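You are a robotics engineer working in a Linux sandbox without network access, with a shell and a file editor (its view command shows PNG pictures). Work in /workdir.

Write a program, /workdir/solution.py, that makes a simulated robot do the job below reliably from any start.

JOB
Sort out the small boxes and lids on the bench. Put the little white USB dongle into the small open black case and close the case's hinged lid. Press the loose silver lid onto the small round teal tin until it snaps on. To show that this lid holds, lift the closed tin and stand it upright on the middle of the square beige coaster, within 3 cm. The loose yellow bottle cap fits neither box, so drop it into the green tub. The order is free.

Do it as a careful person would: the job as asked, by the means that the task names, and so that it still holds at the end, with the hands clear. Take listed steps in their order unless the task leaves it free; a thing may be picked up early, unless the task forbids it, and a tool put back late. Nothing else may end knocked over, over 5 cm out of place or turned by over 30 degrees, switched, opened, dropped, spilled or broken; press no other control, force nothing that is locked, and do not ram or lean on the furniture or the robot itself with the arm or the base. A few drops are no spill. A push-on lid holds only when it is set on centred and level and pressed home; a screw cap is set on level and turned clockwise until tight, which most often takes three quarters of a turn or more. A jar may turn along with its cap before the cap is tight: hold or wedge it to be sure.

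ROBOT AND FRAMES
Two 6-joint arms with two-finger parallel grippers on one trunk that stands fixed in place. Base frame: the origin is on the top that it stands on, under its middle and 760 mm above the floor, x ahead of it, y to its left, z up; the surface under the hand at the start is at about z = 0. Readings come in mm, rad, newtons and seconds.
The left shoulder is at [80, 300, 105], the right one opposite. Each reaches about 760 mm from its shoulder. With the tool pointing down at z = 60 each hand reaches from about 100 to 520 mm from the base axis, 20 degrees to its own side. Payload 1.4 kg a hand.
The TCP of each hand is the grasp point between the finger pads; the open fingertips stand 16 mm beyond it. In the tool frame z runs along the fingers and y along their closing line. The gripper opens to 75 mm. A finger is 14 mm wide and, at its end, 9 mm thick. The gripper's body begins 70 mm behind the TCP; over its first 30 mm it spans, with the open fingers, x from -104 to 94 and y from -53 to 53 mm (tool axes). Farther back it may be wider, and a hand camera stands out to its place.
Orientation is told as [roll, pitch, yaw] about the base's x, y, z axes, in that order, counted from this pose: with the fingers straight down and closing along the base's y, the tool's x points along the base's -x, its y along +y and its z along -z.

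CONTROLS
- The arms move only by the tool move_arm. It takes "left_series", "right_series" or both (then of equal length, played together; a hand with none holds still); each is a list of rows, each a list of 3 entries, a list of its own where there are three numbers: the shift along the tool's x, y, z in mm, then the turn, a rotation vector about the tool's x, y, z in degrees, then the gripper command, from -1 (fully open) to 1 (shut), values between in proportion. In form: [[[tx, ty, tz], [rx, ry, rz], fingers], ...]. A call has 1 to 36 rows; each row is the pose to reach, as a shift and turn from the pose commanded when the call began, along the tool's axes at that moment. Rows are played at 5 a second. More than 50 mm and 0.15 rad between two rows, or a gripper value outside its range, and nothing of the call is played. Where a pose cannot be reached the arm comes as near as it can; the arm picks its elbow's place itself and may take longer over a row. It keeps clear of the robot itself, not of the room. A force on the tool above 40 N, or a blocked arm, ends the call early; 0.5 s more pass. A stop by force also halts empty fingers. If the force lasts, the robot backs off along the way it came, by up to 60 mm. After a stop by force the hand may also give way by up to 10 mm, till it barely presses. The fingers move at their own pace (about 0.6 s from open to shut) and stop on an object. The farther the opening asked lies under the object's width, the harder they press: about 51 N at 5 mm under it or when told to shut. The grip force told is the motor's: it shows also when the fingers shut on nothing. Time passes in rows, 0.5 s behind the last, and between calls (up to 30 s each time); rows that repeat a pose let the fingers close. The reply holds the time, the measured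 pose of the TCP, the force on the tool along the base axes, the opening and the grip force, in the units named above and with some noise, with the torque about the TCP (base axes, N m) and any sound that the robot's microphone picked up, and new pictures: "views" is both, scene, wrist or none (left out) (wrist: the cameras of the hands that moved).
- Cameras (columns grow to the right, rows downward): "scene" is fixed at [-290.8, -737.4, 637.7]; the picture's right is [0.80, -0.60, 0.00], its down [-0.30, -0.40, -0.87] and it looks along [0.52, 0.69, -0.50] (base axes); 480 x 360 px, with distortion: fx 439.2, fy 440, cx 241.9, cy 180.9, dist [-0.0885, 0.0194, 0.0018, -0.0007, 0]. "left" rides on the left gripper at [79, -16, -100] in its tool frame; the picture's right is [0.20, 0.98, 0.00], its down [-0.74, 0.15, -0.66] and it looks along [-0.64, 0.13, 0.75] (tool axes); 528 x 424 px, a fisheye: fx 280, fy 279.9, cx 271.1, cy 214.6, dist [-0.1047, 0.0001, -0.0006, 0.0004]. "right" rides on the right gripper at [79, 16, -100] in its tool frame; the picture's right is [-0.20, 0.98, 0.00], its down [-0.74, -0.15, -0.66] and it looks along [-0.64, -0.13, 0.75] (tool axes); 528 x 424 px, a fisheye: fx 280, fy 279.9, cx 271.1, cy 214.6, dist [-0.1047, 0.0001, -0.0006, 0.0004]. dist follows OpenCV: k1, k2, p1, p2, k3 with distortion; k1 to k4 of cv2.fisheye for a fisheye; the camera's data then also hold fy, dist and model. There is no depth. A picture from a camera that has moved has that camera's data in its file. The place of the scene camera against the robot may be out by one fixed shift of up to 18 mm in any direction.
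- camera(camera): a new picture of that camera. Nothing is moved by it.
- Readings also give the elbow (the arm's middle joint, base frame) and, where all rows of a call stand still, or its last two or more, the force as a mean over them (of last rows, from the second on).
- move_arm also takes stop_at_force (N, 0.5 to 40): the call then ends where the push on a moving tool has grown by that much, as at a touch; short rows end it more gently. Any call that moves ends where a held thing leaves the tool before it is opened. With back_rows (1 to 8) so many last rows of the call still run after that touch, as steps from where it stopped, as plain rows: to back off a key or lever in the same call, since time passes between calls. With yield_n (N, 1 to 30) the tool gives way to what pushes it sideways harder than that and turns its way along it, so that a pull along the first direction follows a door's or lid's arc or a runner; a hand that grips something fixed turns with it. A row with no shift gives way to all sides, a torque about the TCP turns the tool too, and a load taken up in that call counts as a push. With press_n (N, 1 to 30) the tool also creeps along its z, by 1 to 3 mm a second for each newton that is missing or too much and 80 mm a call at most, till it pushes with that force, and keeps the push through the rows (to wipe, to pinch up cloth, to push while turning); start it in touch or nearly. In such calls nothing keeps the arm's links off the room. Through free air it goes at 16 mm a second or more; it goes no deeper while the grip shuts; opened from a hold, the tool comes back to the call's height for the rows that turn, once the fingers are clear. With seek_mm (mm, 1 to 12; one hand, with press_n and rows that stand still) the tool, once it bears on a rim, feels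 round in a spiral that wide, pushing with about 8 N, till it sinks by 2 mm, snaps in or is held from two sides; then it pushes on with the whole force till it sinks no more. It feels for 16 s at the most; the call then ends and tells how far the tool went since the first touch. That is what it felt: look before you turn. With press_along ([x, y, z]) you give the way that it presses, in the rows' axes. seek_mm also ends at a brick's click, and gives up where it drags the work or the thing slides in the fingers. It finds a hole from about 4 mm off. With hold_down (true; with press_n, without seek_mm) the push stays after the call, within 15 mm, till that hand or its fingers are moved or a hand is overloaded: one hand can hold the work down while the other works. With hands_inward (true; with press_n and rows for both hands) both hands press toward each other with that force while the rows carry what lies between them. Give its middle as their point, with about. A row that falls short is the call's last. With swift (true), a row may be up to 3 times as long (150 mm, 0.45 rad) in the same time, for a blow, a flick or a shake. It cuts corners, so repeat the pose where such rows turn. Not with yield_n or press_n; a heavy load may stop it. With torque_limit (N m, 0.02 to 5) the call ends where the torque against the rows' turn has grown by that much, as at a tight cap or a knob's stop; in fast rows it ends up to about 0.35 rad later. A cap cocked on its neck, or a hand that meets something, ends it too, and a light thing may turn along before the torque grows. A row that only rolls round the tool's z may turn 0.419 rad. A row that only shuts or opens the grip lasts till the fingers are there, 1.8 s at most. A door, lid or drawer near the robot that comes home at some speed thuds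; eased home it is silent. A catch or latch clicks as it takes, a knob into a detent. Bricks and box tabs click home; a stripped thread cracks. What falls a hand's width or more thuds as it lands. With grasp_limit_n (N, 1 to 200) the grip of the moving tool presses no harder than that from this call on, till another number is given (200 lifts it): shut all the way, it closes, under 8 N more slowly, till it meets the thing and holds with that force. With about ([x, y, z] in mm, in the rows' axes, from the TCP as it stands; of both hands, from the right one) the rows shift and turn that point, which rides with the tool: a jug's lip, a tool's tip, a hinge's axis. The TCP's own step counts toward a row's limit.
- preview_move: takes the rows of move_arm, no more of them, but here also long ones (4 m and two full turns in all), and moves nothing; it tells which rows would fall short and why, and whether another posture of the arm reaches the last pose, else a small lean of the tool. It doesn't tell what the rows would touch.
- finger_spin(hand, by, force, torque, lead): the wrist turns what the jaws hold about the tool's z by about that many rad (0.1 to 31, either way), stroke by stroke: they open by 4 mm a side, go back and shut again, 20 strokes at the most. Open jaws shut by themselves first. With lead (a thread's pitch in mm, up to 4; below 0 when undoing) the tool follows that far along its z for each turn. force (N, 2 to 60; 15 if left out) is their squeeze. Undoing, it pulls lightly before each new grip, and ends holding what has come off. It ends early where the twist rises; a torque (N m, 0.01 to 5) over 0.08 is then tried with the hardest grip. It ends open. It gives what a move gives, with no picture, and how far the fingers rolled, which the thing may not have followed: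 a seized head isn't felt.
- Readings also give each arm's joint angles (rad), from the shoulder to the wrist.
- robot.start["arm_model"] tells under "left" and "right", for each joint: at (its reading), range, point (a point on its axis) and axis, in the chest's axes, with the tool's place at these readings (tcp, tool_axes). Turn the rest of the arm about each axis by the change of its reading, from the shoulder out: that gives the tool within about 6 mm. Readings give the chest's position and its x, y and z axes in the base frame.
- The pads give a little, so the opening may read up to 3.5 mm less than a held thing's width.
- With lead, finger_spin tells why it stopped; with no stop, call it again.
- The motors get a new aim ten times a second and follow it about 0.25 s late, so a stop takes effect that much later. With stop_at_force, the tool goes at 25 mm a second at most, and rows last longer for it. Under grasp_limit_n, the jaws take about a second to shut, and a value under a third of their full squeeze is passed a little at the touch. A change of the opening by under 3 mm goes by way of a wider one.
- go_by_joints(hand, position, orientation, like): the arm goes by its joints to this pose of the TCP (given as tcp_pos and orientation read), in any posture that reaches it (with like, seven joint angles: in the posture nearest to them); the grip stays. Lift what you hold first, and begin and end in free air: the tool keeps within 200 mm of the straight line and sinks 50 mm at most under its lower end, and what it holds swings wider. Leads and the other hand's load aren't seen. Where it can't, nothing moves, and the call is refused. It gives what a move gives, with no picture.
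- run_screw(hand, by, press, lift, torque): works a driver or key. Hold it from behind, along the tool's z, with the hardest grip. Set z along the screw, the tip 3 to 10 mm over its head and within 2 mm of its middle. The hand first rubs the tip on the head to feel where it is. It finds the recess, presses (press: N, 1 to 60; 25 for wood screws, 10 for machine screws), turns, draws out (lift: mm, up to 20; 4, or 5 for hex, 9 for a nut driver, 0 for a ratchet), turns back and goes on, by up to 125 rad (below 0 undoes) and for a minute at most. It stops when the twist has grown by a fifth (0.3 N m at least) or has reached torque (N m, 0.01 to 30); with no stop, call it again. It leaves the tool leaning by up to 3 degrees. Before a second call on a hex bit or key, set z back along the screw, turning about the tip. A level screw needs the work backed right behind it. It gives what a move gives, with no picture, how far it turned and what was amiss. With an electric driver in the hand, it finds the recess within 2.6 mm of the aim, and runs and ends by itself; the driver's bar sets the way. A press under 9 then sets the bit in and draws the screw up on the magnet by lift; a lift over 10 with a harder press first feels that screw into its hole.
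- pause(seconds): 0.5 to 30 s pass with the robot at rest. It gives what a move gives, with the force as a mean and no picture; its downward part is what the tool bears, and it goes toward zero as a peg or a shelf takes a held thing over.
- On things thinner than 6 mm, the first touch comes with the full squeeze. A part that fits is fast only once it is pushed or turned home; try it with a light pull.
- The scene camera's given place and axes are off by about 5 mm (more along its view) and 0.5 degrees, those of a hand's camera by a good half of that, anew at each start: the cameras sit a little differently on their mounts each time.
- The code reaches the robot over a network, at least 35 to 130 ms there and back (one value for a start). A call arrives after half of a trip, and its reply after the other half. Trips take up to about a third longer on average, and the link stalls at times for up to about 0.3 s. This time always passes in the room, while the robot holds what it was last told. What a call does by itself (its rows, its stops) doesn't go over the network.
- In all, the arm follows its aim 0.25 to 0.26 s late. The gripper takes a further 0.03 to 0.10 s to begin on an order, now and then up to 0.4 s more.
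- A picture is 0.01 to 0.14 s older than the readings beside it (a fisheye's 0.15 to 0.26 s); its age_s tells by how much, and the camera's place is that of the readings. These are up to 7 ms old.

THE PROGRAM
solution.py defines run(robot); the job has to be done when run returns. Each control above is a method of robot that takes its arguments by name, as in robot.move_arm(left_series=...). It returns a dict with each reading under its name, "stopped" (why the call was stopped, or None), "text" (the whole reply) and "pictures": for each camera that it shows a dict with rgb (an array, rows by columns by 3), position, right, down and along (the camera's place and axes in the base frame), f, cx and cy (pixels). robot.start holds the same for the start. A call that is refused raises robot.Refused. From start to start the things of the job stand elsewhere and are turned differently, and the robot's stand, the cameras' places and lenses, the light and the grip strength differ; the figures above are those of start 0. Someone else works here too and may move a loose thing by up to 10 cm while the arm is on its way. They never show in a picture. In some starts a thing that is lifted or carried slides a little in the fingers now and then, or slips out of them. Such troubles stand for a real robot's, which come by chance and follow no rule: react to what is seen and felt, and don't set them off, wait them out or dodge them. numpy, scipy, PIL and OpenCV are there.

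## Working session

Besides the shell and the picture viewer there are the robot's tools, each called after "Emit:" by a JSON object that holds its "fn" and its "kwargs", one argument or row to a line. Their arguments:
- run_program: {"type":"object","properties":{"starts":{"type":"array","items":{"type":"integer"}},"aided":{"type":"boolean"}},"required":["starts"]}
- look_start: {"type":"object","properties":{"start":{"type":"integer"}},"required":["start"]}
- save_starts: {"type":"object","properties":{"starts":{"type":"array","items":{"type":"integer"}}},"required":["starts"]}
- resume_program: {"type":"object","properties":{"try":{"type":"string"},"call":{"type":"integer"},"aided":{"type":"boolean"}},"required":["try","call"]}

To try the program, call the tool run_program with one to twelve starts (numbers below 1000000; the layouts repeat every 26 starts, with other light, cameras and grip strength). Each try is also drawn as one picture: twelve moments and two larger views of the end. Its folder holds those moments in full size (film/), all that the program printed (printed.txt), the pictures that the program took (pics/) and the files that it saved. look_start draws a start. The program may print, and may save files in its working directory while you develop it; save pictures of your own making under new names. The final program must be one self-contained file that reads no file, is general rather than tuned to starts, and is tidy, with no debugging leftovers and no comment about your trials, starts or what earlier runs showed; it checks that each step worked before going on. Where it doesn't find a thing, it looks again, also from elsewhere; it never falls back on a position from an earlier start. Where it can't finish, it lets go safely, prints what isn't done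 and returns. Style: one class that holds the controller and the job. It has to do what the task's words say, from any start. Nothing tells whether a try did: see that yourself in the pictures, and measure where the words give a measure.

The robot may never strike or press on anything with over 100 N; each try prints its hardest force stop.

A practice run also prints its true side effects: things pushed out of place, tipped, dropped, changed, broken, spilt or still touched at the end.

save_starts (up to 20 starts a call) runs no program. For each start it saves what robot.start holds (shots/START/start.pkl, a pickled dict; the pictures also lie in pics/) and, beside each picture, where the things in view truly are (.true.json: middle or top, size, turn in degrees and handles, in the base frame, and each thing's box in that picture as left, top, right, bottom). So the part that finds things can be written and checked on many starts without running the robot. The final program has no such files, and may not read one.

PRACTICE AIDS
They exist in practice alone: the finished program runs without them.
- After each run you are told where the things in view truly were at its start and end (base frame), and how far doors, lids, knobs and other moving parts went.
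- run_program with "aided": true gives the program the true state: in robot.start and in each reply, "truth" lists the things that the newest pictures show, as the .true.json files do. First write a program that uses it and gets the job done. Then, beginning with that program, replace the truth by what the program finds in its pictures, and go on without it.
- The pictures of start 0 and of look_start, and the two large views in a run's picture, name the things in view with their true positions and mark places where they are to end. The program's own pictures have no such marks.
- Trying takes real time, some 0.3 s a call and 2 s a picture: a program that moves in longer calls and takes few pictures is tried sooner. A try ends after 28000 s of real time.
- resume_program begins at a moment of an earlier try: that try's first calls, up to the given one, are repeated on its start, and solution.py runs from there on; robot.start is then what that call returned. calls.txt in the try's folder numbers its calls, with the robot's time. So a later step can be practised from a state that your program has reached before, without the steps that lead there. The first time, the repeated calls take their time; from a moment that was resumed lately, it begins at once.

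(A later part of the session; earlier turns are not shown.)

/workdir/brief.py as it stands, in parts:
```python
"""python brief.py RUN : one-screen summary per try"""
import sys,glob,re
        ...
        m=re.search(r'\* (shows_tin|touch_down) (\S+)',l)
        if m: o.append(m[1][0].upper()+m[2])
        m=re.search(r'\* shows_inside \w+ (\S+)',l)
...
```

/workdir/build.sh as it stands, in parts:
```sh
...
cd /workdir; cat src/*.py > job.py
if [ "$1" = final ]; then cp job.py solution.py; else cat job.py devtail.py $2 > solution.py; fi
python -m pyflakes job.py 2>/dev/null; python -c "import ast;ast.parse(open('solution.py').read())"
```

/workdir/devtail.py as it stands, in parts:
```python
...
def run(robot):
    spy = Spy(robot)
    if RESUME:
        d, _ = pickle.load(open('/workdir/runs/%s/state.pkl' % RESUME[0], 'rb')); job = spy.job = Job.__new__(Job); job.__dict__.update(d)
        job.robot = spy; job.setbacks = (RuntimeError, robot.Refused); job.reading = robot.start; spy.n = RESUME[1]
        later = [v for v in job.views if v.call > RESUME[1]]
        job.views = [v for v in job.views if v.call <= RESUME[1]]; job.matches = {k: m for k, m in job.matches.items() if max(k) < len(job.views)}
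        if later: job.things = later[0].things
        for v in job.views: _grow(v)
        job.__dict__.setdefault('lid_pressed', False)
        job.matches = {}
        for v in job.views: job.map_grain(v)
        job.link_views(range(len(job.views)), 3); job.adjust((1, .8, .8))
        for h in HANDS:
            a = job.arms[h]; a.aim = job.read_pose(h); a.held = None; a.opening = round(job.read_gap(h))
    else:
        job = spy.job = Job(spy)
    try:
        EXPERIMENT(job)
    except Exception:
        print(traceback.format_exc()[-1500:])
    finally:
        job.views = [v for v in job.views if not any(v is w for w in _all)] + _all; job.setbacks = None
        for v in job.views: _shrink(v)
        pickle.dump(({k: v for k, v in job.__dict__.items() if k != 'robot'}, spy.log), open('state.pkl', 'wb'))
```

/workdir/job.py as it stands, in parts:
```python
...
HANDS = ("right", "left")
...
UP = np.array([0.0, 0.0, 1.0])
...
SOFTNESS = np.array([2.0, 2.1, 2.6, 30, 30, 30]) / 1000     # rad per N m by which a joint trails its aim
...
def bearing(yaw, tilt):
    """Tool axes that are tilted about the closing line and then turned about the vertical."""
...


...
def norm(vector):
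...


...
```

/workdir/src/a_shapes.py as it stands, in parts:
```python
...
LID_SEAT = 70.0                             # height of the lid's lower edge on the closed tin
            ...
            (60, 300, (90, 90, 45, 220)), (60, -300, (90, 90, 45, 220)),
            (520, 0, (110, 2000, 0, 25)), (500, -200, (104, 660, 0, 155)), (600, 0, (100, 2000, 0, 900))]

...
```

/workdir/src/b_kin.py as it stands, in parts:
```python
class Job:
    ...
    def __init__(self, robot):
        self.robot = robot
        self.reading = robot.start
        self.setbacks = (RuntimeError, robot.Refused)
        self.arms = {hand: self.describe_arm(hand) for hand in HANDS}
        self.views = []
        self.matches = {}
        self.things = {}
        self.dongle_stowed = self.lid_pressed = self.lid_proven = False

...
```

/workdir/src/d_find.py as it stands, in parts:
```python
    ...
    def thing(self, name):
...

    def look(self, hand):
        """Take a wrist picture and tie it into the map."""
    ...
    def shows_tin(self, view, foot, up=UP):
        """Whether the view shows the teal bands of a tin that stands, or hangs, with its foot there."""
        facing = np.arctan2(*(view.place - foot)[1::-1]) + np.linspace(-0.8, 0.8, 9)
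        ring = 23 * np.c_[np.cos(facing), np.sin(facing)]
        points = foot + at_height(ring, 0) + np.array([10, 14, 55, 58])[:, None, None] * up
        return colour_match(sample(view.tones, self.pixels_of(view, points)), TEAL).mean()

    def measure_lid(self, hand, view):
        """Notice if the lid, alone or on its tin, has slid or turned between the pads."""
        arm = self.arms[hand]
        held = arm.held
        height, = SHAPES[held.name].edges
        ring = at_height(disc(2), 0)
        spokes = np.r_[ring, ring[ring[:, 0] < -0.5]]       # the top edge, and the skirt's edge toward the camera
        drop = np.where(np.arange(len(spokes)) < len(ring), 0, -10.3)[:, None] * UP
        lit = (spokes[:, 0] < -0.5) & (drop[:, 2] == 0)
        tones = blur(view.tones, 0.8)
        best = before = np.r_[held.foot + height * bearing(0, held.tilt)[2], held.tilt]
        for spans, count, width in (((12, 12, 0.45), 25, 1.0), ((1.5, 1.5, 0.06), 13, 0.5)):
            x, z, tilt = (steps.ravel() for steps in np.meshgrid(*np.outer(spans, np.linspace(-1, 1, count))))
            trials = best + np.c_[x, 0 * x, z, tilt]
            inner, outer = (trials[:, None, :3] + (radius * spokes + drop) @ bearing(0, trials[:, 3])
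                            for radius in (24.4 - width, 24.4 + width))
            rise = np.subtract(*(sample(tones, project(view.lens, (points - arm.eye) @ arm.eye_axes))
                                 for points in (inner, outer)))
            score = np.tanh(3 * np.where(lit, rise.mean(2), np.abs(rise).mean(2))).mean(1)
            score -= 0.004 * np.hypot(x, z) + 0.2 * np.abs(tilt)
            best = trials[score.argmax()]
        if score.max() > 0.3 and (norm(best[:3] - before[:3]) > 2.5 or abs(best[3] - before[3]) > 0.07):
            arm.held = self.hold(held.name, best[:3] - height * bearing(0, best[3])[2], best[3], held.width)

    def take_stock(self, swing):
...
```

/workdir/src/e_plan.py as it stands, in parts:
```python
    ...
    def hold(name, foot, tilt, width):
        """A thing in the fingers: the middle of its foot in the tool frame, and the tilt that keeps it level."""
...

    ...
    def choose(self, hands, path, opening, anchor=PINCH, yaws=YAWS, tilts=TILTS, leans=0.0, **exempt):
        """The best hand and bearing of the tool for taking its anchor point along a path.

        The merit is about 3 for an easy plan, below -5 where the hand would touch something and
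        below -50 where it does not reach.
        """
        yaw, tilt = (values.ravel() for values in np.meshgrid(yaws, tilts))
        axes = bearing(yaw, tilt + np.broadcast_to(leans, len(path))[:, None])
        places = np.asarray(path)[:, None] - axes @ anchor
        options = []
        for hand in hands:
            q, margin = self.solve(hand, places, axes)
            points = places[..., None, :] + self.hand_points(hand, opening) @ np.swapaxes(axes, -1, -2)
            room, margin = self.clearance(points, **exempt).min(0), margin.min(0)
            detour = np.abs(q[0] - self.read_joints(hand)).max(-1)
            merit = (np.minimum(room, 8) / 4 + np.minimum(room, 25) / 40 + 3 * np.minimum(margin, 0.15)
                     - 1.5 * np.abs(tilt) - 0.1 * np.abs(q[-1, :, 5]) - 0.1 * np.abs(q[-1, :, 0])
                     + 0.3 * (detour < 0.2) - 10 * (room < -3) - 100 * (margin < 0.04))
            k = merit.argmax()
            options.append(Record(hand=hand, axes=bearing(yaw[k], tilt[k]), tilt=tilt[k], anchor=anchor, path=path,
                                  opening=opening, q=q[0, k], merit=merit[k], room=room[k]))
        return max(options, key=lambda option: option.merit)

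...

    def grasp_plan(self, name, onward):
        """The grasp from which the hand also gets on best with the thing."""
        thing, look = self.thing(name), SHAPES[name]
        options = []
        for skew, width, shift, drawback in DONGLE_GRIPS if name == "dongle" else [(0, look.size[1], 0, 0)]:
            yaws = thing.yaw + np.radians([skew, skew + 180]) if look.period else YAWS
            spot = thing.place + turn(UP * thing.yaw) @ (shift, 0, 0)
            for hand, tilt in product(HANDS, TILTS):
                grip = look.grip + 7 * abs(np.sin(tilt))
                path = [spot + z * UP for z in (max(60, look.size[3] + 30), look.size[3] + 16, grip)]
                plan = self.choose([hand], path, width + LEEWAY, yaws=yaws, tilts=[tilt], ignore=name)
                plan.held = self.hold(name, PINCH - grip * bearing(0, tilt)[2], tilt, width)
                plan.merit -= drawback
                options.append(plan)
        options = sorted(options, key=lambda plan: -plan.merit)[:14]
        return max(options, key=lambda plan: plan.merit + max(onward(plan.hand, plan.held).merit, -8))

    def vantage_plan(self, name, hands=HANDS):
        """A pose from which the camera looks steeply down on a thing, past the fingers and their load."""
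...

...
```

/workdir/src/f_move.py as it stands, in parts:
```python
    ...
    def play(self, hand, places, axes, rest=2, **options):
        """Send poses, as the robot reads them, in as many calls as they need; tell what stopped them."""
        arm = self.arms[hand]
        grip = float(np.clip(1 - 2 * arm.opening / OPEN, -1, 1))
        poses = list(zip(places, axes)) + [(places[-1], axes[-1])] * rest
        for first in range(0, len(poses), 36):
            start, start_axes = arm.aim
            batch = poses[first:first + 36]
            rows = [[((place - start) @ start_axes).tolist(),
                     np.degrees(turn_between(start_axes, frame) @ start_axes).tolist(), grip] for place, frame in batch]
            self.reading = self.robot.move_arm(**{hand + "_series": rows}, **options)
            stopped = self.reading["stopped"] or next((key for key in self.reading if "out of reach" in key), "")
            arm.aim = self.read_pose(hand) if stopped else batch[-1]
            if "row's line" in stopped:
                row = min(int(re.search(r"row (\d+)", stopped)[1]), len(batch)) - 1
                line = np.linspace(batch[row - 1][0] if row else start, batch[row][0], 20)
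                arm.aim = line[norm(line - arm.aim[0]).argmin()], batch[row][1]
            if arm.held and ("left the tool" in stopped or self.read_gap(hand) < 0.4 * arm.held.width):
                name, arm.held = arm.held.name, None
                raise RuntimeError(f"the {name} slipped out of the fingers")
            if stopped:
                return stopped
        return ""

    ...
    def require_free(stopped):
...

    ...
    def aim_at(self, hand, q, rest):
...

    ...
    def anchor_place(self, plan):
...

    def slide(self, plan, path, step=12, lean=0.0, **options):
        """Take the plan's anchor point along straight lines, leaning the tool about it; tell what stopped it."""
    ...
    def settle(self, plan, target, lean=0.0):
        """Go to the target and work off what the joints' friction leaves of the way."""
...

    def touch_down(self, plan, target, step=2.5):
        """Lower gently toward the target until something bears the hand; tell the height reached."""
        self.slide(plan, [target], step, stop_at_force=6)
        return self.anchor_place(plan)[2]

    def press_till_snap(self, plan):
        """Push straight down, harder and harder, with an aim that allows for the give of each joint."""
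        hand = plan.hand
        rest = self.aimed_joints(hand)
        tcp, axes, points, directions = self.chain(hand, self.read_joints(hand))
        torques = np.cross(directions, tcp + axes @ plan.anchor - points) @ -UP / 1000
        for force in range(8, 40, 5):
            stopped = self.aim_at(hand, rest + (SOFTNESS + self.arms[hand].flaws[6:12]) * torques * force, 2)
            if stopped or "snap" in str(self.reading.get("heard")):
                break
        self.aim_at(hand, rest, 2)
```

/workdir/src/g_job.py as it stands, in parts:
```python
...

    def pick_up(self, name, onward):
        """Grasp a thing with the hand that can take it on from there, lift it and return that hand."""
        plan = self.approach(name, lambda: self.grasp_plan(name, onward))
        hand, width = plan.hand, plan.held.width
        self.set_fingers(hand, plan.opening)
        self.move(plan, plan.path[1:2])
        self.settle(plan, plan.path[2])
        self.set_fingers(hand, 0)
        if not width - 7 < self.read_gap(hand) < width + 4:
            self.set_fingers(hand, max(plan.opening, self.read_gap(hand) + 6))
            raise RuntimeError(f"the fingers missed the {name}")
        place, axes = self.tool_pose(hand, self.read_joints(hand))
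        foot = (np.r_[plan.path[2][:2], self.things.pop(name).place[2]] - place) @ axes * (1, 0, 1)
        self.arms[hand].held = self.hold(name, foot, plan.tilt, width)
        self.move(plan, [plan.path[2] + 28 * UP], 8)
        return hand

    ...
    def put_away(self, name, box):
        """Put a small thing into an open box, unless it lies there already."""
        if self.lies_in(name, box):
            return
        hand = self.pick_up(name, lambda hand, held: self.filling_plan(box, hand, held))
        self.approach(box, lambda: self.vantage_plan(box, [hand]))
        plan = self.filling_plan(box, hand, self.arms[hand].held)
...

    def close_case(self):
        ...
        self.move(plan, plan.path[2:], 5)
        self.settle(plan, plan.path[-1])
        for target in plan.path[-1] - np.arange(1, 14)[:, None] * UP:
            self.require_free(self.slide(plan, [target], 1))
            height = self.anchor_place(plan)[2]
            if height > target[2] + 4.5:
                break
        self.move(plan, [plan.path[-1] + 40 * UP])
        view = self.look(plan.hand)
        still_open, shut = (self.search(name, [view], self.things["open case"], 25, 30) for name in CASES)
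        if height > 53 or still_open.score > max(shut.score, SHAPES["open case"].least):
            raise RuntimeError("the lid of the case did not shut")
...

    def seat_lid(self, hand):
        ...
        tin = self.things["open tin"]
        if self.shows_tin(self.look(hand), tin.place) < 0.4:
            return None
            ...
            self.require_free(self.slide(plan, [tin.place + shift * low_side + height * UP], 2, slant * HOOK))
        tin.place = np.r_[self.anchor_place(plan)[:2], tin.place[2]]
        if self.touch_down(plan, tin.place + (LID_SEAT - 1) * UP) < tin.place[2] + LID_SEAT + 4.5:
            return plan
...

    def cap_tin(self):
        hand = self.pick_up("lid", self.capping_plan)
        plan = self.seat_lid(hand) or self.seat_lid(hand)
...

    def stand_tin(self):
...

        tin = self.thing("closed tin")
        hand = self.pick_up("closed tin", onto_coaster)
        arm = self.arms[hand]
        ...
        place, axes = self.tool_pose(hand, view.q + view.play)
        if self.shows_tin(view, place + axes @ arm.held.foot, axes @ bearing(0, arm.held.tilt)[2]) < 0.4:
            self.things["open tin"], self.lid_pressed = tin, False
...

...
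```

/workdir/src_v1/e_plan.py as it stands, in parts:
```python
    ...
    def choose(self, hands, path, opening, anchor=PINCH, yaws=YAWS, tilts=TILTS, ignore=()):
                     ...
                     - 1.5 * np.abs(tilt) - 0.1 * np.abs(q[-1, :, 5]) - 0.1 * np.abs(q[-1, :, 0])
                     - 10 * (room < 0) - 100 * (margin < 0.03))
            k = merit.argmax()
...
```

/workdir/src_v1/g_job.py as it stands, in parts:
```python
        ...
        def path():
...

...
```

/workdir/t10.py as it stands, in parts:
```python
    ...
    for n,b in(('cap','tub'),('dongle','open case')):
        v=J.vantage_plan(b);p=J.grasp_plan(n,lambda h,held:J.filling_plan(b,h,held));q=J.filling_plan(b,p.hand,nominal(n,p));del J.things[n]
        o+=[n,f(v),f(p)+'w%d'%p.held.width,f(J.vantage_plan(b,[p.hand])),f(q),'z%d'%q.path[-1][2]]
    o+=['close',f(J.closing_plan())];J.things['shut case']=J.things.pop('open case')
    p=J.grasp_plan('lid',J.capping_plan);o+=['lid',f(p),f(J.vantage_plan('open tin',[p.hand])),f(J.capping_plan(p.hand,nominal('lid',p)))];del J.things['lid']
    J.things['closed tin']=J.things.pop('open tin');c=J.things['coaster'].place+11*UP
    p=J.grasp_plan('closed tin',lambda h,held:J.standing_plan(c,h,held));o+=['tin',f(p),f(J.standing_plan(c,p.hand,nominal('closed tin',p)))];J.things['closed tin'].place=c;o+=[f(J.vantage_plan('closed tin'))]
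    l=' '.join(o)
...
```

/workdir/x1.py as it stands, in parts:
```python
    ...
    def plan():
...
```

```bash
cd /workdir && python - <<'E'
def sub(f,a,b,n=1):
    s=open(f).read();assert s.count(a)>=1,(f,a);open(f,'w').write(s.replace(a,b))
f='src/a_shapes.py'
sub(f,'(500, -200, (104, 660, 0, 155))','(500, -210, (104, 630, 0, 155))')
f='src/d_find.py'
sub(f,'np.array([10, 14, 55, 58])','np.array([8, 12, 55, 60])')
sub(f,'TEAL).mean()','TEAL).mean() > 0.25')
sub(f,'''        if score.max() > 0.3 and (norm(best[:3] - before[:3]) > 2.5 or abs(best[3] - before[3]) > 0.07):
            arm.held = self.hold(held.name, best[:3] - height * bearing(0, best[3])[2], best[3], held.width)
''','''        tilt = best[3] if abs(best[3] - held.tilt) > 0.12 else held.tilt
        if score.max() > 0.3 and (norm(best[:3] - top) > 2.5 or tilt != held.tilt):
            arm.held = self.hold(held.name, best[:3] - height * bearing(0, tilt)[2], tilt, held.width)
''')
sub(f,'''        best = before = np.r_[held.foot + height * bearing(0, held.tilt)[2], held.tilt]
''','''        top = held.foot + height * bearing(0, held.tilt)[2]
        best = np.r_[top, held.tilt]
''')
f='src/e_plan.py'
sub(f,'3 * np.minimum(margin, 0.15)','6 * np.minimum(margin - 0.15, 0)')
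sub(f,'(margin < 0.04))','(margin < 0.03))')
sub(f,'The merit is about 3','The merit is about 2.5')
sub(f,'''    def grasp_plan(self, name, onward):
        """The grasp from which the hand also gets on best with the thing."""''','''    def grasp_plan(self, name, goal, onward):
        """The grasp from which the hand also gets on best with the thing, and can look at its goal."""''')
sub(f,'''        return max(options, key=lambda plan: plan.merit + max(onward(plan.hand, plan.held).merit, -8))''',
'''        blind = {hand: self.vantage_plan(goal, [hand]).merit < -5 for hand in HANDS}
        return max(options, key=lambda plan: plan.merit + max(onward(plan.hand, plan.held).merit - 4 * blind[plan.hand], -8))''')
f='src/f_move.py'
sub(f,'''    def touch_down(self, plan, target, step=2.5):
        """Lower gently toward the target until something bears the hand; tell the height reached."""
        self.slide(plan, [target], step, stop_at_force=6)
        return self.anchor_place(plan)[2]
''','''    def touch_down(self, plan, target, step=2.5):
        """Lower gently until something bears the hand; tell how far above the target that is."""
        for _ in range(2):                  # the joints' friction can feign a touch as the arm sets off
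            self.slide(plan, [target], step, stop_at_force=6)
            short = self.anchor_place(plan)[2] - target[2]
            if short < 3.5:
                break
        return short
''')
sub(f,'''            stopped = self.aim_at(hand, rest + (SOFTNESS + self.arms[hand].flaws[6:12]) * torques * force, 2)
            if stopped or "snap" in str(self.reading.get("heard")):
                break
''','''            if self.snapped or self.aim_at(hand, rest + softness * torques * force, 2):
                break
''')
sub(f,'''        for force in range(8, 40, 5):''','''        softness = SOFTNESS + self.arms[hand].flaws[6:12]
        for force in range(8, 40, 5):''')
sub(f,'''            stopped = self.reading["stopped"] or''','''            self.snapped |= "snap" in str(self.reading.get("heard"))
            stopped = self.reading["stopped"] or''')
sub('src/b_kin.py','self.dongle_stowed = self.lid_pressed','self.dongle_stowed = self.snapped = self.lid_pressed')
f='src/g_job.py'
sub(f,'def pick_up(self, name, onward):','def pick_up(self, name, goal, onward):')
sub(f,'self.grasp_plan(name, onward)','self.grasp_plan(name, goal, onward)')
sub(f,'self.pick_up(name, lambda','self.pick_up(name, box, lambda')
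sub(f,'self.pick_up("lid", self','self.pick_up("lid", "open tin", self')
sub(f,'self.pick_up("closed tin", onto','self.pick_up("closed tin", "coaster", onto')
sub(f,'''        self.settle(plan, plan.path[-1])
        for target in plan.path[-1] - np.arange(1, 14)[:, None] * UP:
            self.require_free(self.slide(plan, [target], 1))
            height = self.anchor_place(plan)[2]
            if height > target[2] + 4.5:
                break
''','''        short = self.touch_down(plan, plan.path[-1] - 13 * UP, 0.5)
''')
sub(f,'if height > 53 or','if short > 9 or')
sub(f,'if self.shows_tin(self.look(hand), tin.place) < 0.4:','if not self.shows_tin(self.look(hand), tin.place):')
sub(f,'if self.shows_tin(view, place + axes @ arm.held.foot, axes @ bearing(0, arm.held.tilt)[2]) < 0.4:','if not self.shows_tin(view, place + axes @ arm.held.foot, axes @ bearing(0, arm.held.tilt)[2]):')
sub(f,'(LID_SEAT - 1) * UP) < tin.place[2] + LID_SEAT + 4.5:','(LID_SEAT - 1) * UP) < 5.5:')
sub(f,'''        tin.place = np.r_''','''        self.snapped = False
        tin.place = np.r_''')
sub('devtail.py',"job.__dict__.setdefault('lid_pressed', False)","job.__dict__.setdefault('lid_pressed', False); job.snapped = False")
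sub('brief.py',"if m: o.append(m[1][0].upper()+m[2])","if m and m[2]!='1.00': o.append(m[1][0].upper()+m[2])")
sub('t10.py','J.grasp_plan(n,lambda','J.grasp_plan(n,b,lambda');sub('t10.py',"J.grasp_plan('lid',","J.grasp_plan('lid','open tin',");sub('t10.py',"J.grasp_plan('closed tin',","J.grasp_plan('closed tin','coaster',")
E
./build.sh dev
```

```text
(no output)
```

Emit:
{"fn": "run_program", "kwargs": {
  "starts": [72,73,74,75,76,77,78,79,80,81,82,83]
}}

```text
start 72: the program ran to its end; ended at 393 s after 135 calls; force stops 0; side effects: none; picture: runs/029_start72/film.png
truly, at the start (base frame, mm): usb dongle middle [284.0, 113.0, 4.0], turned -4.0 degrees; charging case middle [280.0, 180.0, 15.0], turned -47.0 degrees; charging case lid middle [309.0, 207.0, 58.0], turned to 100.0 degrees (shut 0.0, open 100.0); string cleaner tin middle [209.0, -163.0, 39.0], turned 26.0 degrees; stone coaster middle [347.0, 3.0, 6.0], turned 81.0 degrees; lid middle [250.0, -310.0, 7.0], turned 0.0 degrees; dead cell tub middle [398.0, -347.0, 35.0], turned -11.0 degrees; tin lid middle [350.0, -230.0, 6.0], turned 0.0 degrees; headphones middle [270.0, 430.0, 37.0], turned 80.0 degrees; pen pot middle [380.0, 590.0, 49.0], turned 0.0 degrees; marker pen middle [50.0, 530.0, 9.0], turned 70.0 degrees
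truly, at the end (base frame, mm): charging case middle [275.0, 177.0, 15.0], turned -48.0 degrees; charging case lid middle [275.0, 177.0, 36.0], turned to -0.0 degrees (shut 0.0, open 100.0); string cleaner tin middle [346.0, 2.0, 50.0], turned 54.0 degrees; stone coaster middle [347.0, 3.0, 6.0], turned 81.0 degrees; lid middle [396.0, -349.0, 11.0], turned -44.0 degrees; dead cell tub middle [398.0, -347.0, 35.0], turned -11.0 degrees; headphones middle [270.0, 430.0, 37.0], turned 80.0 degrees; pen pot middle [380.0, 590.0, 49.0], turned 0.0 degrees; marker pen middle [50.0, 530.0, 9.0], turned 70.0 degrees; tin lid middle [346.0, 2.0, 87.0], turned 0.0 degrees
truly, parts that move: charging case lid turns from 0 (shut) to 100 (open) degrees: 100 at the start, -0 to 100 on the way, -0 at the end

start 73: the program ran to its end; ended at 520 s after 177 calls; force stops 0; side effects: none; picture: runs/029_start73/film.png
truly, at the start (base frame, mm): usb dongle middle [318.0, 181.0, 4.0], turned -136.0 degrees; charging case middle [238.0, 150.0, 15.0], turned -66.0 degrees; charging case lid middle [274.0, 166.0, 58.0], turned to 100.0 degrees (shut 0.0, open 100.0); string cleaner tin middle [171.0, 37.0, 39.0], turned 84.0 degrees; stone coaster middle [401.0, -36.0, 6.0], turned 161.0 degrees; lid middle [250.0, -260.0, 7.0], turned 0.0 degrees; dead cell tub middle [266.0, -410.0, 35.0], turned -94.0 degrees; tin lid middle [350.0, -180.0, 6.0], turned 0.0 degrees; headphones middle [270.0, 480.0, 37.0], turned 80.0 degrees; pen pot middle [380.0, 640.0, 49.0], turned 0.0 degrees
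truly, at the end (base frame, mm): charging case middle [238.0, 150.0, 15.0], turned -66.0 degrees; charging case lid middle [238.0, 150.0, 36.0], turned to -0.0 degrees (shut 0.0, open 100.0); string cleaner tin middle [398.0, -37.0, 50.0], turned -87.0 degrees; stone coaster middle [401.0, -36.0, 6.0], turned 161.0 degrees; lid middle [267.0, -412.0, 20.0], turned -154.0 degrees; dead cell tub middle [266.0, -410.0, 35.0], turned -94.0 degrees; headphones middle [270.0, 480.0, 37.0], turned 80.0 degrees; marker pen middle [50.0, 580.0, 9.0], turned 70.0 degrees; tin lid middle [398.0, -37.0, 87.0], turned -141.0 degrees
truly, parts that move: charging case lid turns from 0 (shut) to 100 (open) degrees: 100 at the start, -0 to 100 on the way, -0 at the end
Setback: the cap slipped out of the fingers

start 74: the program ran to its end; ended at 371 s after 135 calls; force stops 0; side effects: none; picture: runs/029_start74/film.png
truly, at the start (base frame, mm): usb dongle middle [224.0, 92.0, 4.0], turned 98.0 degrees; charging case middle [368.0, 150.0, 15.0], turned 167.0 degrees; charging case lid middle [359.0, 111.0, 58.0], turned to 100.0 degrees (shut 0.0, open 100.0); string cleaner tin middle [202.0, -157.0, 39.0], turned -81.0 degrees; stone coaster middle [296.0, -3.0, 6.0], turned -81.0 degrees; lid middle [250.0, -310.0, 7.0], turned 0.0 degrees; dead cell tub middle [247.0, -412.0, 35.0], turned 111.0 degrees; tin lid middle [350.0, -230.0, 6.0], turned 0.0 degrees; headphones middle [270.0, 430.0, 37.0], turned 80.0 degrees; pen pot middle [380.0, 590.0, 49.0], turned 0.0 degrees; marker pen middle [50.0, 530.0, 9.0], turned 70.0 degrees
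truly, at the end (base frame, mm): charging case middle [368.0, 150.0, 15.0], turned 167.0 degrees; charging case lid middle [368.0, 150.0, 36.0], turned to -0.0 degrees (shut 0.0, open 100.0); string cleaner tin middle [296.0, -6.0, 50.0], turned -159.0 degrees; stone coaster middle [296.0, -3.0, 6.0], turned -81.0 degrees; lid middle [244.0, -414.0, 11.0], turned -106.0 degrees; dead cell tub middle [247.0, -412.0, 35.0], turned 111.0 degrees; headphones middle [270.0, 430.0, 37.0], turned 80.0 degrees; pen pot middle [380.0, 590.0, 49.0], turned 0.0 degrees; marker pen middle [50.0, 530.0, 9.0], turned 70.0 degrees; tin lid middle [296.0, -6.0, 87.0], turned -105.0 degrees; tumbler middle [150.0, 750.0, 46.0], turned 0.0 degrees
truly, parts that move: charging case lid turns from 0 (shut) to 100 (open) degrees: 100 at the start, -0 to 100 on the way, -0 at the end

start 75: the program ran to its end; ended at 366 s after 133 calls; force stops 0; side effects: none; picture: runs/029_start75/film.png
truly, at the start (base frame, mm): usb dongle middle [180.0, 42.0, 4.0], turned 35.0 degrees; charging case middle [415.0, 247.0, 15.0], turned 49.0 degrees; charging case lid middle [385.0, 273.0, 58.0], turned to 100.0 degrees (shut 0.0, open 100.0); string cleaner tin middle [237.0, -194.0, 39.0], turned 106.0 degrees; stone coaster middle [292.0, -52.0, 6.0], turned -6.0 degrees; lid middle [250.0, -260.0, 7.0], turned 0.0 degrees; dead cell tub middle [345.0, -371.0, 35.0], turned -54.0 degrees; tin lid middle [350.0, -180.0, 6.0], turned 0.0 degrees; headphones middle [270.0, 480.0, 37.0], turned 80.0 degrees; pen pot middle [380.0, 640.0, 49.0], turned 0.0 degrees
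truly, at the end (base frame, mm): charging case middle [415.0, 247.0, 15.0], turned 48.0 degrees; charging case lid middle [415.0, 247.0, 36.0], turned to -0.0 degrees (shut 0.0, open 100.0); string cleaner tin middle [292.0, -53.0, 50.0], turned 104.0 degrees; stone coaster middle [292.0, -52.0, 6.0], turned -6.0 degrees; lid middle [357.0, -371.0, 11.0], turned -46.0 degrees; dead cell tub middle [354.0, -370.0, 35.0], turned -54.0 degrees; headphones middle [270.0, 480.0, 37.0], turned 80.0 degrees; pen pot middle [380.0, 640.0, 49.0], turned 0.0 degrees; marker pen middle [50.0, 580.0, 9.0], turned 70.0 degrees
truly, parts that move: charging case lid turns from 0 (shut) to 100 (open) degrees: 100 at the start, -0 to 100 on the way, -0 at the end

start 76: the program ran to its end; ended at 357 s after 135 calls; force stops 0; side effects: none; picture: runs/029_start76/film.png
truly, at the start (base frame, mm): usb dongle middle [236.0, 116.0, 4.0], turned 156.0 degrees; charging case middle [189.0, 192.0, 15.0], turned 152.0 degrees; charging case lid middle [171.0, 157.0, 58.0], turned to 100.0 degrees (shut 0.0, open 100.0); string cleaner tin middle [256.0, -186.0, 39.0], turned -74.0 degrees; stone coaster middle [294.0, 6.0, 6.0], turned -157.0 degrees; lid middle [250.0, -260.0, 7.0], turned 0.0 degrees; dead cell tub middle [302.0, -391.0, 35.0], turned -116.0 degrees; tin lid middle [350.0, -180.0, 6.0], turned 0.0 degrees; headphones middle [270.0, 480.0, 37.0], turned 80.0 degrees; pen pot middle [380.0, 640.0, 49.0], turned 0.0 degrees
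truly, at the end (base frame, mm): charging case middle [192.0, 191.0, 15.0], turned 151.0 degrees; charging case lid middle [192.0, 191.0, 36.0], turned to -0.0 degrees (shut 0.0, open 100.0); string cleaner tin middle [294.0, 4.0, 50.0], turned -138.0 degrees; stone coaster middle [294.0, 6.0, 6.0], turned -157.0 degrees; lid middle [294.0, -353.0, 11.0], turned 12.0 degrees; dead cell tub middle [307.0, -394.0, 35.0], turned -122.0 degrees; headphones middle [270.0, 480.0, 37.0], turned 80.0 degrees; pen pot middle [380.0, 640.0, 49.0], turned 0.0 degrees; tin lid middle [294.0, 4.0, 87.0], turned -105.0 degrees
truly, parts that move: charging case lid turns from 0 (shut) to 100 (open) degrees: 100 at the start, -0 to 100 on the way, -0 at the end

start 77: the program ran to its end; ended at 1148 s after 358 calls; force stops 0; side effects: none; picture: runs/029_start77/film.png
truly, at the start (base frame, mm): usb dongle middle [337.0, 226.0, 4.0], turned 157.0 degrees; charging case middle [404.0, 359.0, 15.0], turned -70.0 degrees; charging case lid middle [441.0, 372.0, 58.0], turned to 100.0 degrees (shut 0.0, open 100.0); string cleaner tin middle [164.0, 97.0, 39.0], turned 154.0 degrees; stone coaster middle [390.0, 78.0, 6.0], turned 27.0 degrees; lid middle [250.0, -110.0, 7.0], turned 0.0 degrees; dead cell tub middle [275.0, -255.0, 35.0], turned -116.0 degrees; tin lid middle [350.0, -30.0, 6.0], turned 0.0 degrees; headphones middle [270.0, 630.0, 37.0], turned 80.0 degrees
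truly, at the end (base frame, mm): usb dongle middle [403.0, 353.0, 8.0], turned -74.0 degrees; charging case middle [404.0, 359.0, 15.0], turned -70.0 degrees; charging case lid middle [441.0, 372.0, 58.0], turned to 100.0 degrees (shut 0.0, open 100.0); string cleaner tin middle [390.0, 77.0, 50.0], turned -141.0 degrees; stone coaster middle [390.0, 78.0, 6.0], turned 27.0 degrees; lid middle [276.0, -258.0, 11.0], turned 60.0 degrees; dead cell tub middle [275.0, -255.0, 35.0], turned -116.0 degrees; headphones middle [270.0, 630.0, 37.0], turned 80.0 degrees; tin lid middle [390.0, 77.0, 87.0], turned -30.0 degrees; pen pot middle [380.0, 790.0, 49.0], turned 0.0 degrees
truly, parts that move: charging case lid turns from 0 (shut) to 100 (open) degrees: 100 at the start, 100 to 100 on the way, 100 at the end
Setback: no hand gets at the open case
Setback: no hand gets at the open case
Setback: no hand gets at the open case
Setback: no hand gets at the open case
Setback: no hand gets at the open case
Setback: no hand gets at the open case
Setback: no hand gets at the open case
Not done: the dongle is not shut in the case.

start 78: the program ran to its end; ended at 371 s after 133 calls; force stops 0; side effects: none; picture: runs/029_start78/film.png
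truly, at the start (base frame, mm): usb dongle middle [292.0, 107.0, 4.0], turned -172.0 degrees; charging case middle [422.0, 204.0, 15.0], turned 34.0 degrees; charging case lid middle [400.0, 237.0, 58.0], turned to 100.0 degrees (shut 0.0, open 100.0); string cleaner tin middle [101.0, -110.0, 39.0], turned -66.0 degrees; stone coaster middle [285.0, -80.0, 6.0], turned -74.0 degrees; lid middle [250.0, -260.0, 7.0], turned 0.0 degrees; dead cell tub middle [321.0, -380.0, 35.0], turned 151.0 degrees; tin lid middle [350.0, -180.0, 6.0], turned 0.0 degrees; headphones middle [270.0, 480.0, 37.0], turned 80.0 degrees; pen pot middle [380.0, 640.0, 49.0], turned 0.0 degrees
truly, at the end (base frame, mm): charging case middle [422.0, 204.0, 15.0], turned 34.0 degrees; charging case lid middle [422.0, 204.0, 36.0], turned to -0.0 degrees (shut 0.0, open 100.0); string cleaner tin middle [285.0, -81.0, 50.0], turned -63.0 degrees; stone coaster middle [285.0, -80.0, 6.0], turned -74.0 degrees; lid middle [317.0, -380.0, 11.0], turned -60.0 degrees; dead cell tub middle [321.0, -380.0, 35.0], turned 151.0 degrees; headphones middle [270.0, 480.0, 37.0], turned 80.0 degrees; pen pot middle [380.0, 640.0, 49.0], turned 0.0 degrees; marker pen middle [50.0, 580.0, 9.0], turned 70.0 degrees
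truly, parts that move: charging case lid turns from 0 (shut) to 100 (open) degrees: 100 at the start, -0 to 100 on the way, -0 at the end

start 79: the program ran to its end; ended at 496 s after 174 calls; force stops 0; side effects: none; picture: runs/029_start79/film.png
truly, at the start (base frame, mm): usb dongle middle [226.0, 19.0, 4.0], turned 0.0 degrees; charging case middle [357.0, 141.0, 15.0], turned 26.0 degrees; charging case lid middle [340.0, 176.0, 58.0], turned to 100.0 degrees (shut 0.0, open 100.0); string cleaner tin middle [171.0, -145.0, 39.0], turned 157.0 degrees; stone coaster middle [359.0, -4.0, 6.0], turned 126.0 degrees; lid middle [250.0, -310.0, 7.0], turned 0.0 degrees; dead cell tub middle [314.0, -422.0, 35.0], turned -63.0 degrees; tin lid middle [350.0, -230.0, 6.0], turned 0.0 degrees; headphones middle [270.0, 430.0, 37.0], turned 80.0 degrees; pen pot middle [380.0, 590.0, 49.0], turned 0.0 degrees; marker pen middle [50.0, 530.0, 9.0], turned 70.0 degrees
truly, at the end (base frame, mm): charging case middle [357.0, 141.0, 15.0], turned 26.0 degrees; charging case lid middle [357.0, 141.0, 36.0], turned to -0.0 degrees (shut 0.0, open 100.0); string cleaner tin middle [358.0, -4.0, 50.0], turned 66.0 degrees; stone coaster middle [359.0, -4.0, 6.0], turned 126.0 degrees; lid middle [316.0, -423.0, 11.0], turned -90.0 degrees; dead cell tub middle [314.0, -422.0, 35.0], turned -63.0 degrees; headphones middle [270.0, 430.0, 37.0], turned 80.0 degrees; pen pot middle [380.0, 590.0, 49.0], turned 0.0 degrees; marker pen middle [50.0, 530.0, 9.0], turned 70.0 degrees; tin lid middle [358.0, -4.0, 87.0], turned -150.0 degrees; tumbler middle [150.0, 750.0, 46.0], turned 0.0 degrees
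truly, parts that move: charging case lid turns from 0 (shut) to 100 (open) degrees: 100 at the start, -0 to 100 on the way, -0 at the end
Setback: the fingers missed the dongle

start 80: the program ran to its end; ended at 368 s after 134 calls; force stops 0; side effects: none; picture: runs/029_start80/film.png
truly, at the start (base frame, mm): charging case middle [261.0, 215.0, 15.0], turned -102.0 degrees; charging case lid middle [300.0, 207.0, 58.0], turned to 100.0 degrees (shut 0.0, open 100.0); string cleaner tin middle [136.0, -74.0, 39.0], turned -92.0 degrees; stone coaster middle [238.0, -81.0, 6.0], turned -16.0 degrees; lid middle [250.0, -310.0, 7.0], turned 0.0 degrees; dead cell tub middle [324.0, -425.0, 35.0], turned -150.0 degrees; tin lid middle [350.0, -230.0, 6.0], turned 0.0 degrees; headphones middle [270.0, 430.0, 37.0], turned 80.0 degrees; pen pot middle [380.0, 590.0, 49.0], turned 0.0 degrees
truly, at the end (base frame, mm): charging case middle [261.0, 215.0, 15.0], turned -102.0 degrees; charging case lid middle [261.0, 215.0, 36.0], turned to -0.0 degrees (shut 0.0, open 100.0); string cleaner tin middle [238.0, -80.0, 50.0], turned -105.0 degrees; stone coaster middle [238.0, -81.0, 6.0], turned -16.0 degrees; lid middle [389.0, -356.0, 11.0], turned -55.0 degrees; dead cell tub middle [392.0, -361.0, 35.0], turned -142.0 degrees; headphones middle [270.0, 430.0, 37.0], turned 80.0 degrees; pen pot middle [380.0, 590.0, 49.0], turned 0.0 degrees; tin lid middle [238.0, -80.0, 87.0], turned -15.0 degrees; tumbler middle [150.0, 750.0, 46.0], turned 0.0 degrees
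truly, parts that move: charging case lid turns from 0 (shut) to 100 (open) degrees: 100 at the start, -0 to 100 on the way, -0 at the end

start 81: the program ran to its end; ended at 369 s after 132 calls; force stops 0; side effects: none; picture: runs/029_start81/film.png
truly, at the start (base frame, mm): usb dongle middle [117.0, 91.0, 4.0], turned -27.0 degrees; charging case middle [284.0, 328.0, 15.0], turned -119.0 degrees; charging case lid middle [318.0, 309.0, 58.0], turned to 100.0 degrees (shut 0.0, open 100.0); string cleaner tin middle [118.0, -103.0, 39.0], turned 141.0 degrees; stone coaster middle [246.0, 71.0, 6.0], turned 174.0 degrees; lid middle [250.0, -210.0, 7.0], turned 0.0 degrees; dead cell tub middle [319.0, -305.0, 35.0], turned -12.0 degrees; tin lid middle [350.0, -130.0, 6.0], turned 0.0 degrees; headphones middle [270.0, 530.0, 37.0], turned 80.0 degrees; pen pot middle [380.0, 690.0, 49.0], turned 0.0 degrees
truly, at the end (base frame, mm): charging case middle [284.0, 328.0, 15.0], turned -119.0 degrees; charging case lid middle [284.0, 328.0, 36.0], turned to -0.0 degrees (shut 0.0, open 100.0); string cleaner tin middle [247.0, 70.0, 50.0], turned -110.0 degrees; stone coaster middle [246.0, 71.0, 6.0], turned 175.0 degrees; lid middle [316.0, -307.0, 11.0], turned -85.0 degrees; dead cell tub middle [319.0, -305.0, 35.0], turned -12.0 degrees; headphones middle [270.0, 530.0, 37.0], turned 80.0 degrees; tin lid middle [247.0, 70.0, 87.0], turned 90.0 degrees; pen pot middle [380.0, 690.0, 49.0], turned 0.0 degrees
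truly, parts that move: charging case lid turns from 0 (shut) to 100 (open) degrees: 100 at the start, -0 to 100 on the way, -0 at the end

start 82: the program ran to its end; ended at 353 s after 132 calls; force stops 0; side effects: none; picture: runs/029_start82/film.png
truly, at the start (base frame, mm): usb dongle middle [186.0, 25.0, 4.0], turned -149.0 degrees; charging case middle [317.0, 216.0, 15.0], turned 179.0 degrees; charging case lid middle [317.0, 177.0, 58.0], turned to 100.0 degrees (shut 0.0, open 100.0); string cleaner tin middle [212.0, -178.0, 39.0], turned 117.0 degrees; stone coaster middle [287.0, 1.0, 6.0], turned -154.0 degrees; lid middle [250.0, -310.0, 7.0], turned 0.0 degrees; dead cell tub middle [276.0, -491.0, 35.0], turned -122.0 degrees; tin lid middle [350.0, -230.0, 6.0], turned 0.0 degrees; headphones middle [270.0, 430.0, 37.0], turned 80.0 degrees; pen pot middle [380.0, 590.0, 49.0], turned 0.0 degrees; marker pen middle [50.0, 530.0, 9.0], turned 70.0 degrees
truly, at the end (base frame, mm): charging case middle [317.0, 216.0, 15.0], turned 180.0 degrees; charging case lid middle [317.0, 216.0, 36.0], turned to -0.0 degrees (shut 0.0, open 100.0); string cleaner tin middle [286.0, -1.0, 50.0], turned 72.0 degrees; stone coaster middle [287.0, 1.0, 6.0], turned -154.0 degrees; lid middle [274.0, -492.0, 11.0], turned 15.0 degrees; dead cell tub middle [276.0, -491.0, 35.0], turned -122.0 degrees; headphones middle [270.0, 430.0, 37.0], turned 80.0 degrees; pen pot middle [380.0, 590.0, 49.0], turned 0.0 degrees; marker pen middle [50.0, 530.0, 9.0], turned 70.0 degrees; tin lid middle [286.0, -1.0, 87.0], turned -105.0 degrees; tumbler middle [150.0, 750.0, 46.0], turned 0.0 degrees
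truly, parts that move: charging case lid turns from 0 (shut) to 100 (open) degrees: 100 at the start, -0 to 100 on the way, -0 at the end

start 83: the program ran to its end; ended at 672 s after 216 calls; force stops 0; side effects: none; picture: runs/029_start83/film.png
truly, at the start (base frame, mm): usb dongle middle [131.0, 91.0, 4.0], turned 122.0 degrees; charging case middle [355.0, 189.0, 15.0], turned 56.0 degrees; charging case lid middle [322.0, 211.0, 58.0], turned to 100.0 degrees (shut 0.0, open 100.0); string cleaner tin middle [256.0, 72.0, 39.0], turned 75.0 degrees; stone coaster middle [382.0, 14.0, 6.0], turned 34.0 degrees; lid middle [250.0, -210.0, 7.0], turned 0.0 degrees; dead cell tub middle [383.0, -246.0, 35.0], turned 178.0 degrees; tin lid middle [350.0, -130.0, 6.0], turned 0.0 degrees; headphones middle [270.0, 530.0, 37.0], turned 80.0 degrees; pen pot middle [380.0, 690.0, 49.0], turned 0.0 degrees
truly, at the end (base frame, mm): charging case middle [355.0, 189.0, 15.0], turned 56.0 degrees; charging case lid middle [355.0, 189.0, 36.0], turned to -0.0 degrees (shut 0.0, open 100.0); string cleaner tin middle [380.0, 15.0, 50.0], turned 123.0 degrees; stone coaster middle [382.0, 14.0, 6.0], turned 34.0 degrees; lid middle [387.0, -253.0, 11.0], turned -3.0 degrees; dead cell tub middle [391.0, -250.0, 35.0], turned 174.0 degrees; headphones middle [270.0, 530.0, 37.0], turned 80.0 degrees; pen pot middle [380.0, 690.0, 49.0], turned 0.0 degrees; tin lid middle [380.0, 15.0, 87.0], turned -180.0 degrees; marker pen middle [50.0, 630.0, 9.0], turned 70.0 degrees
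truly, parts that move: charging case lid turns from 0 (shut) to 100 (open) degrees: 100 at the start, -0 to 100 on the way, -0 at the end
Setback: the dongle is not where it was
Setback: the dongle slipped out of the fingers
```

```bash
cd /workdir; python brief.py 029 | sed -E 's/coaste\.[0-9]+ tub\.[0-9]+ //; s/:press_till_snap//; s/:touch_down//' | cut -c1-520 | grep -v '^029_start7[48]\|^029_start8[12]' | awk '!(/no hand gets/ && n++>0)' | awk 'NR<10 || !/^ *\[openca.*case:l.[0-9]+ T *$/'
```

```text
029_start72 [openca.73 shutca.45 openti.87 closed.68 lid.98 cap.97 dongle.84] tub:r.74 F cap:r-12.96 tub:r.62 T-0.0 tub:r.72 T case:l.77 F dongle:l.90 F23@64:move<pick_up F16@65:move<settle F15@66:set_fingers<pick_up case:l.70 T0.8 case:l.79 T case:l.85 thud@84 T3.8 lid:r.98 (2.3,17.5,0.0) tin:r.90 (0.8,20.,0.0) T-0.0 snap@112/10N tin:r-12.98 (16.6,76.4,-12.0) coaster:r-12.78 T3.0 tin:r-24.90
029_start73 [openca.76 shutca.47 openti.78 closed.63 lid.98 cap.93 dongle.66] tub:r.81 F cap:r.92 
   !! Setback: the cap slipped out of the fingers
   [openca.76 shutca.45 openti.80 closed.64 lid.98 cap.97 dongle.65] case:l.75 F dongle:l12.90 case:l.76 T6.4 case:l.76 T case:l.83 thud@105 T3.8 lid:r.99 (2.7,16.7,0.0) tin:r.91 T2.4 snap@132/15N tin:r12.97 (-12.8,75.1,12.0) coaster:r12.64 T1.1 tin:r12.81 tub:r.79 F cap:r.97 tub:r.70 T1.3 tub:r.77 T
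029_start75 [openca.72 shutca.48 openti.88 closed.44 lid.98 cap.89 dongle.85] tub:r.80 F cap:r.91 F28@43:move<settle F12@44:move<settle F14@45:move<settle F13@46:move<settle F15@47:set_fingers<pick_up tub:r.67 T1.6 tub:r.80 T case:l.74 F dongle:l.89 case:l.67 T1.3 case:l.74 T case:l.71 thud@86 T3.1 lid:r.98 (2.2,16.7,0.0) tin:r.94 T0.7 snap@111/10N tin:r.98 (2.3,76.2,0.0) coaster:r.74 T2.3 tin:r-12.90
029_start76 [openca.71 shutca.42 openti.90 closed.42 lid.93 cap.89 dongle.81] tub:r.70 F cap:r.91 F15@43:move<settle F17@44:move<settle F17@45:move<settle F16@46:move<settle F16@47:set_fingers<pick_up tub:r.66 T0.7 tub:r.76 T case:l.80 F dongle:l12.93 case:l.82 T0.6 case:l.76 T case:l.60 thud@85 T3.3 lid:r.98 (3.,16.7,0.0) tin:r.96 T1.2 snap@112/8N tin:r.98 (1.9,75.6,0.0) coaster:r.74 T1.7 tin:r.85
029_start77 [openca.78 shutca.58 openti.82 closed.43 lid.98 cap.96 dongle.88] tub:r.84 F cap:r.92 tub:r.71 T0.9 tub:r.82 T case:l.81 F dongle:l.91 case:l.81 T2.0 case:l.81 T WEAK0 
   !! Setback: no hand gets at the open case
   [openca.77 shutca.55 openti.83 closed.53 lid.98 cap.91 dongle.71] lid:r.98 (-0.2,17.8,0.0) tin:r.93 T-0.0 snap@138/9N tin:l-12.97 (17.,75.1,-12.0) coaster:l-12.78 T1.6 tin:l12.72 case:l.79 T WEAK0 
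   [openca.75 shutca.53 openti.53 closed.93 lid.40 cap.89 dongle.73] case:l.80 T WEAK0 
   [openca.71 shutca.60 openti.56 closed.91 lid.43 cap.90 dongle.79] case:l.82 T WEAK0 
   [openca.75 shutca.58 openti.45 closed.89 lid.41 cap.90 dongle.71] case:l.83 T WEAK0 
   [openca.73 shutca.54 openti.56 closed.94 lid.40 cap.90 dongle.73] case:l.81 T WEAK0 
   [openca.74 shutca.58 openti.54 closed.91 lid.43 cap.90 dongle.80] case:l.83 T WEAK0 
   
   !! Not done: the dongle is not shut in the case.
  
029_start79 [openca.77 shutca.46 openti.88 closed.82 lid.98 cap.98 dongle.74] tub:r.85 F cap:r.96 tub:r.70 T0.6 tub:r.81 T case:l.84 F dongle:l-12.90 
   !! Setback: the fingers missed the dongle
   [openca.69 shutca.45 openti.89 closed.79 lid.98 cap.82 dongle.79] lid:r.98 (2.3,17.2,0.0) tin:r.95 T1.1 snap@122/14N tin:r.98 (1.7,76.,0.0) (0.9,79.,0.0) coaster:r.74 T1.6 tin:r.75 case:l.81 F dongle:l-12.90 case:l.81 T1.8 case:l.80 T case:l.87 T3.4
029_start80 [openca.73 shutca.46 openti.81 closed.66 lid.97 cap.97 dongle.76] WEAK14 tub:r.77 F cap:r.93 F13@45:move<settle F16@46:move<settle F17@47:move<settle F16@48:move<settle F19@49:set_fingers<pick_up tub:r.61 T0.7 tub:r.73 T case:l.75 F dongle:l12.90 case:l.71 T-0.7 case:l.77 T case:l.78 thud@87 T2.9 lid:r.97 (2.8,16.6,0.0) tin:r.93 T0.9 snap@112/11N tin:r.92 (1.1,76.,0.0) coaster:r.74 T2.0 tin:r.76
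029_start83 [openca.66 shutca.42 openti.86 closed.47 lid.98 cap.95 dongle.86] tub:r.79 F cap:r-12.92 tub:r.68 T1.0 tub:r.81 T case:l.66 F 
   !! Setback: the dongle is not where it was
   [openca.67 shutca.49 openti.89 closed.62 lid.98 cap.75 dongle.83] lid:r-12.97 (3.9,18.8,-12.0) tin:r12.90 T0.9 snap@120/12N tin:l-12.93 (16.6,75.4,-12.0) coaster:l-12.73 T2.0 tin:l-24.86 case:l.66 F dongle:l.92 
   !! Setback: the dongle slipped out of the fingers
   [openca.71 shutca.48 openti.48 closed.89 lid.35 cap.73 dongle.88] case:l.64 F dongle:l-12.93 case:l.65 T0.3 case:l.64 T case:l.88 thud@212 T3.3
```

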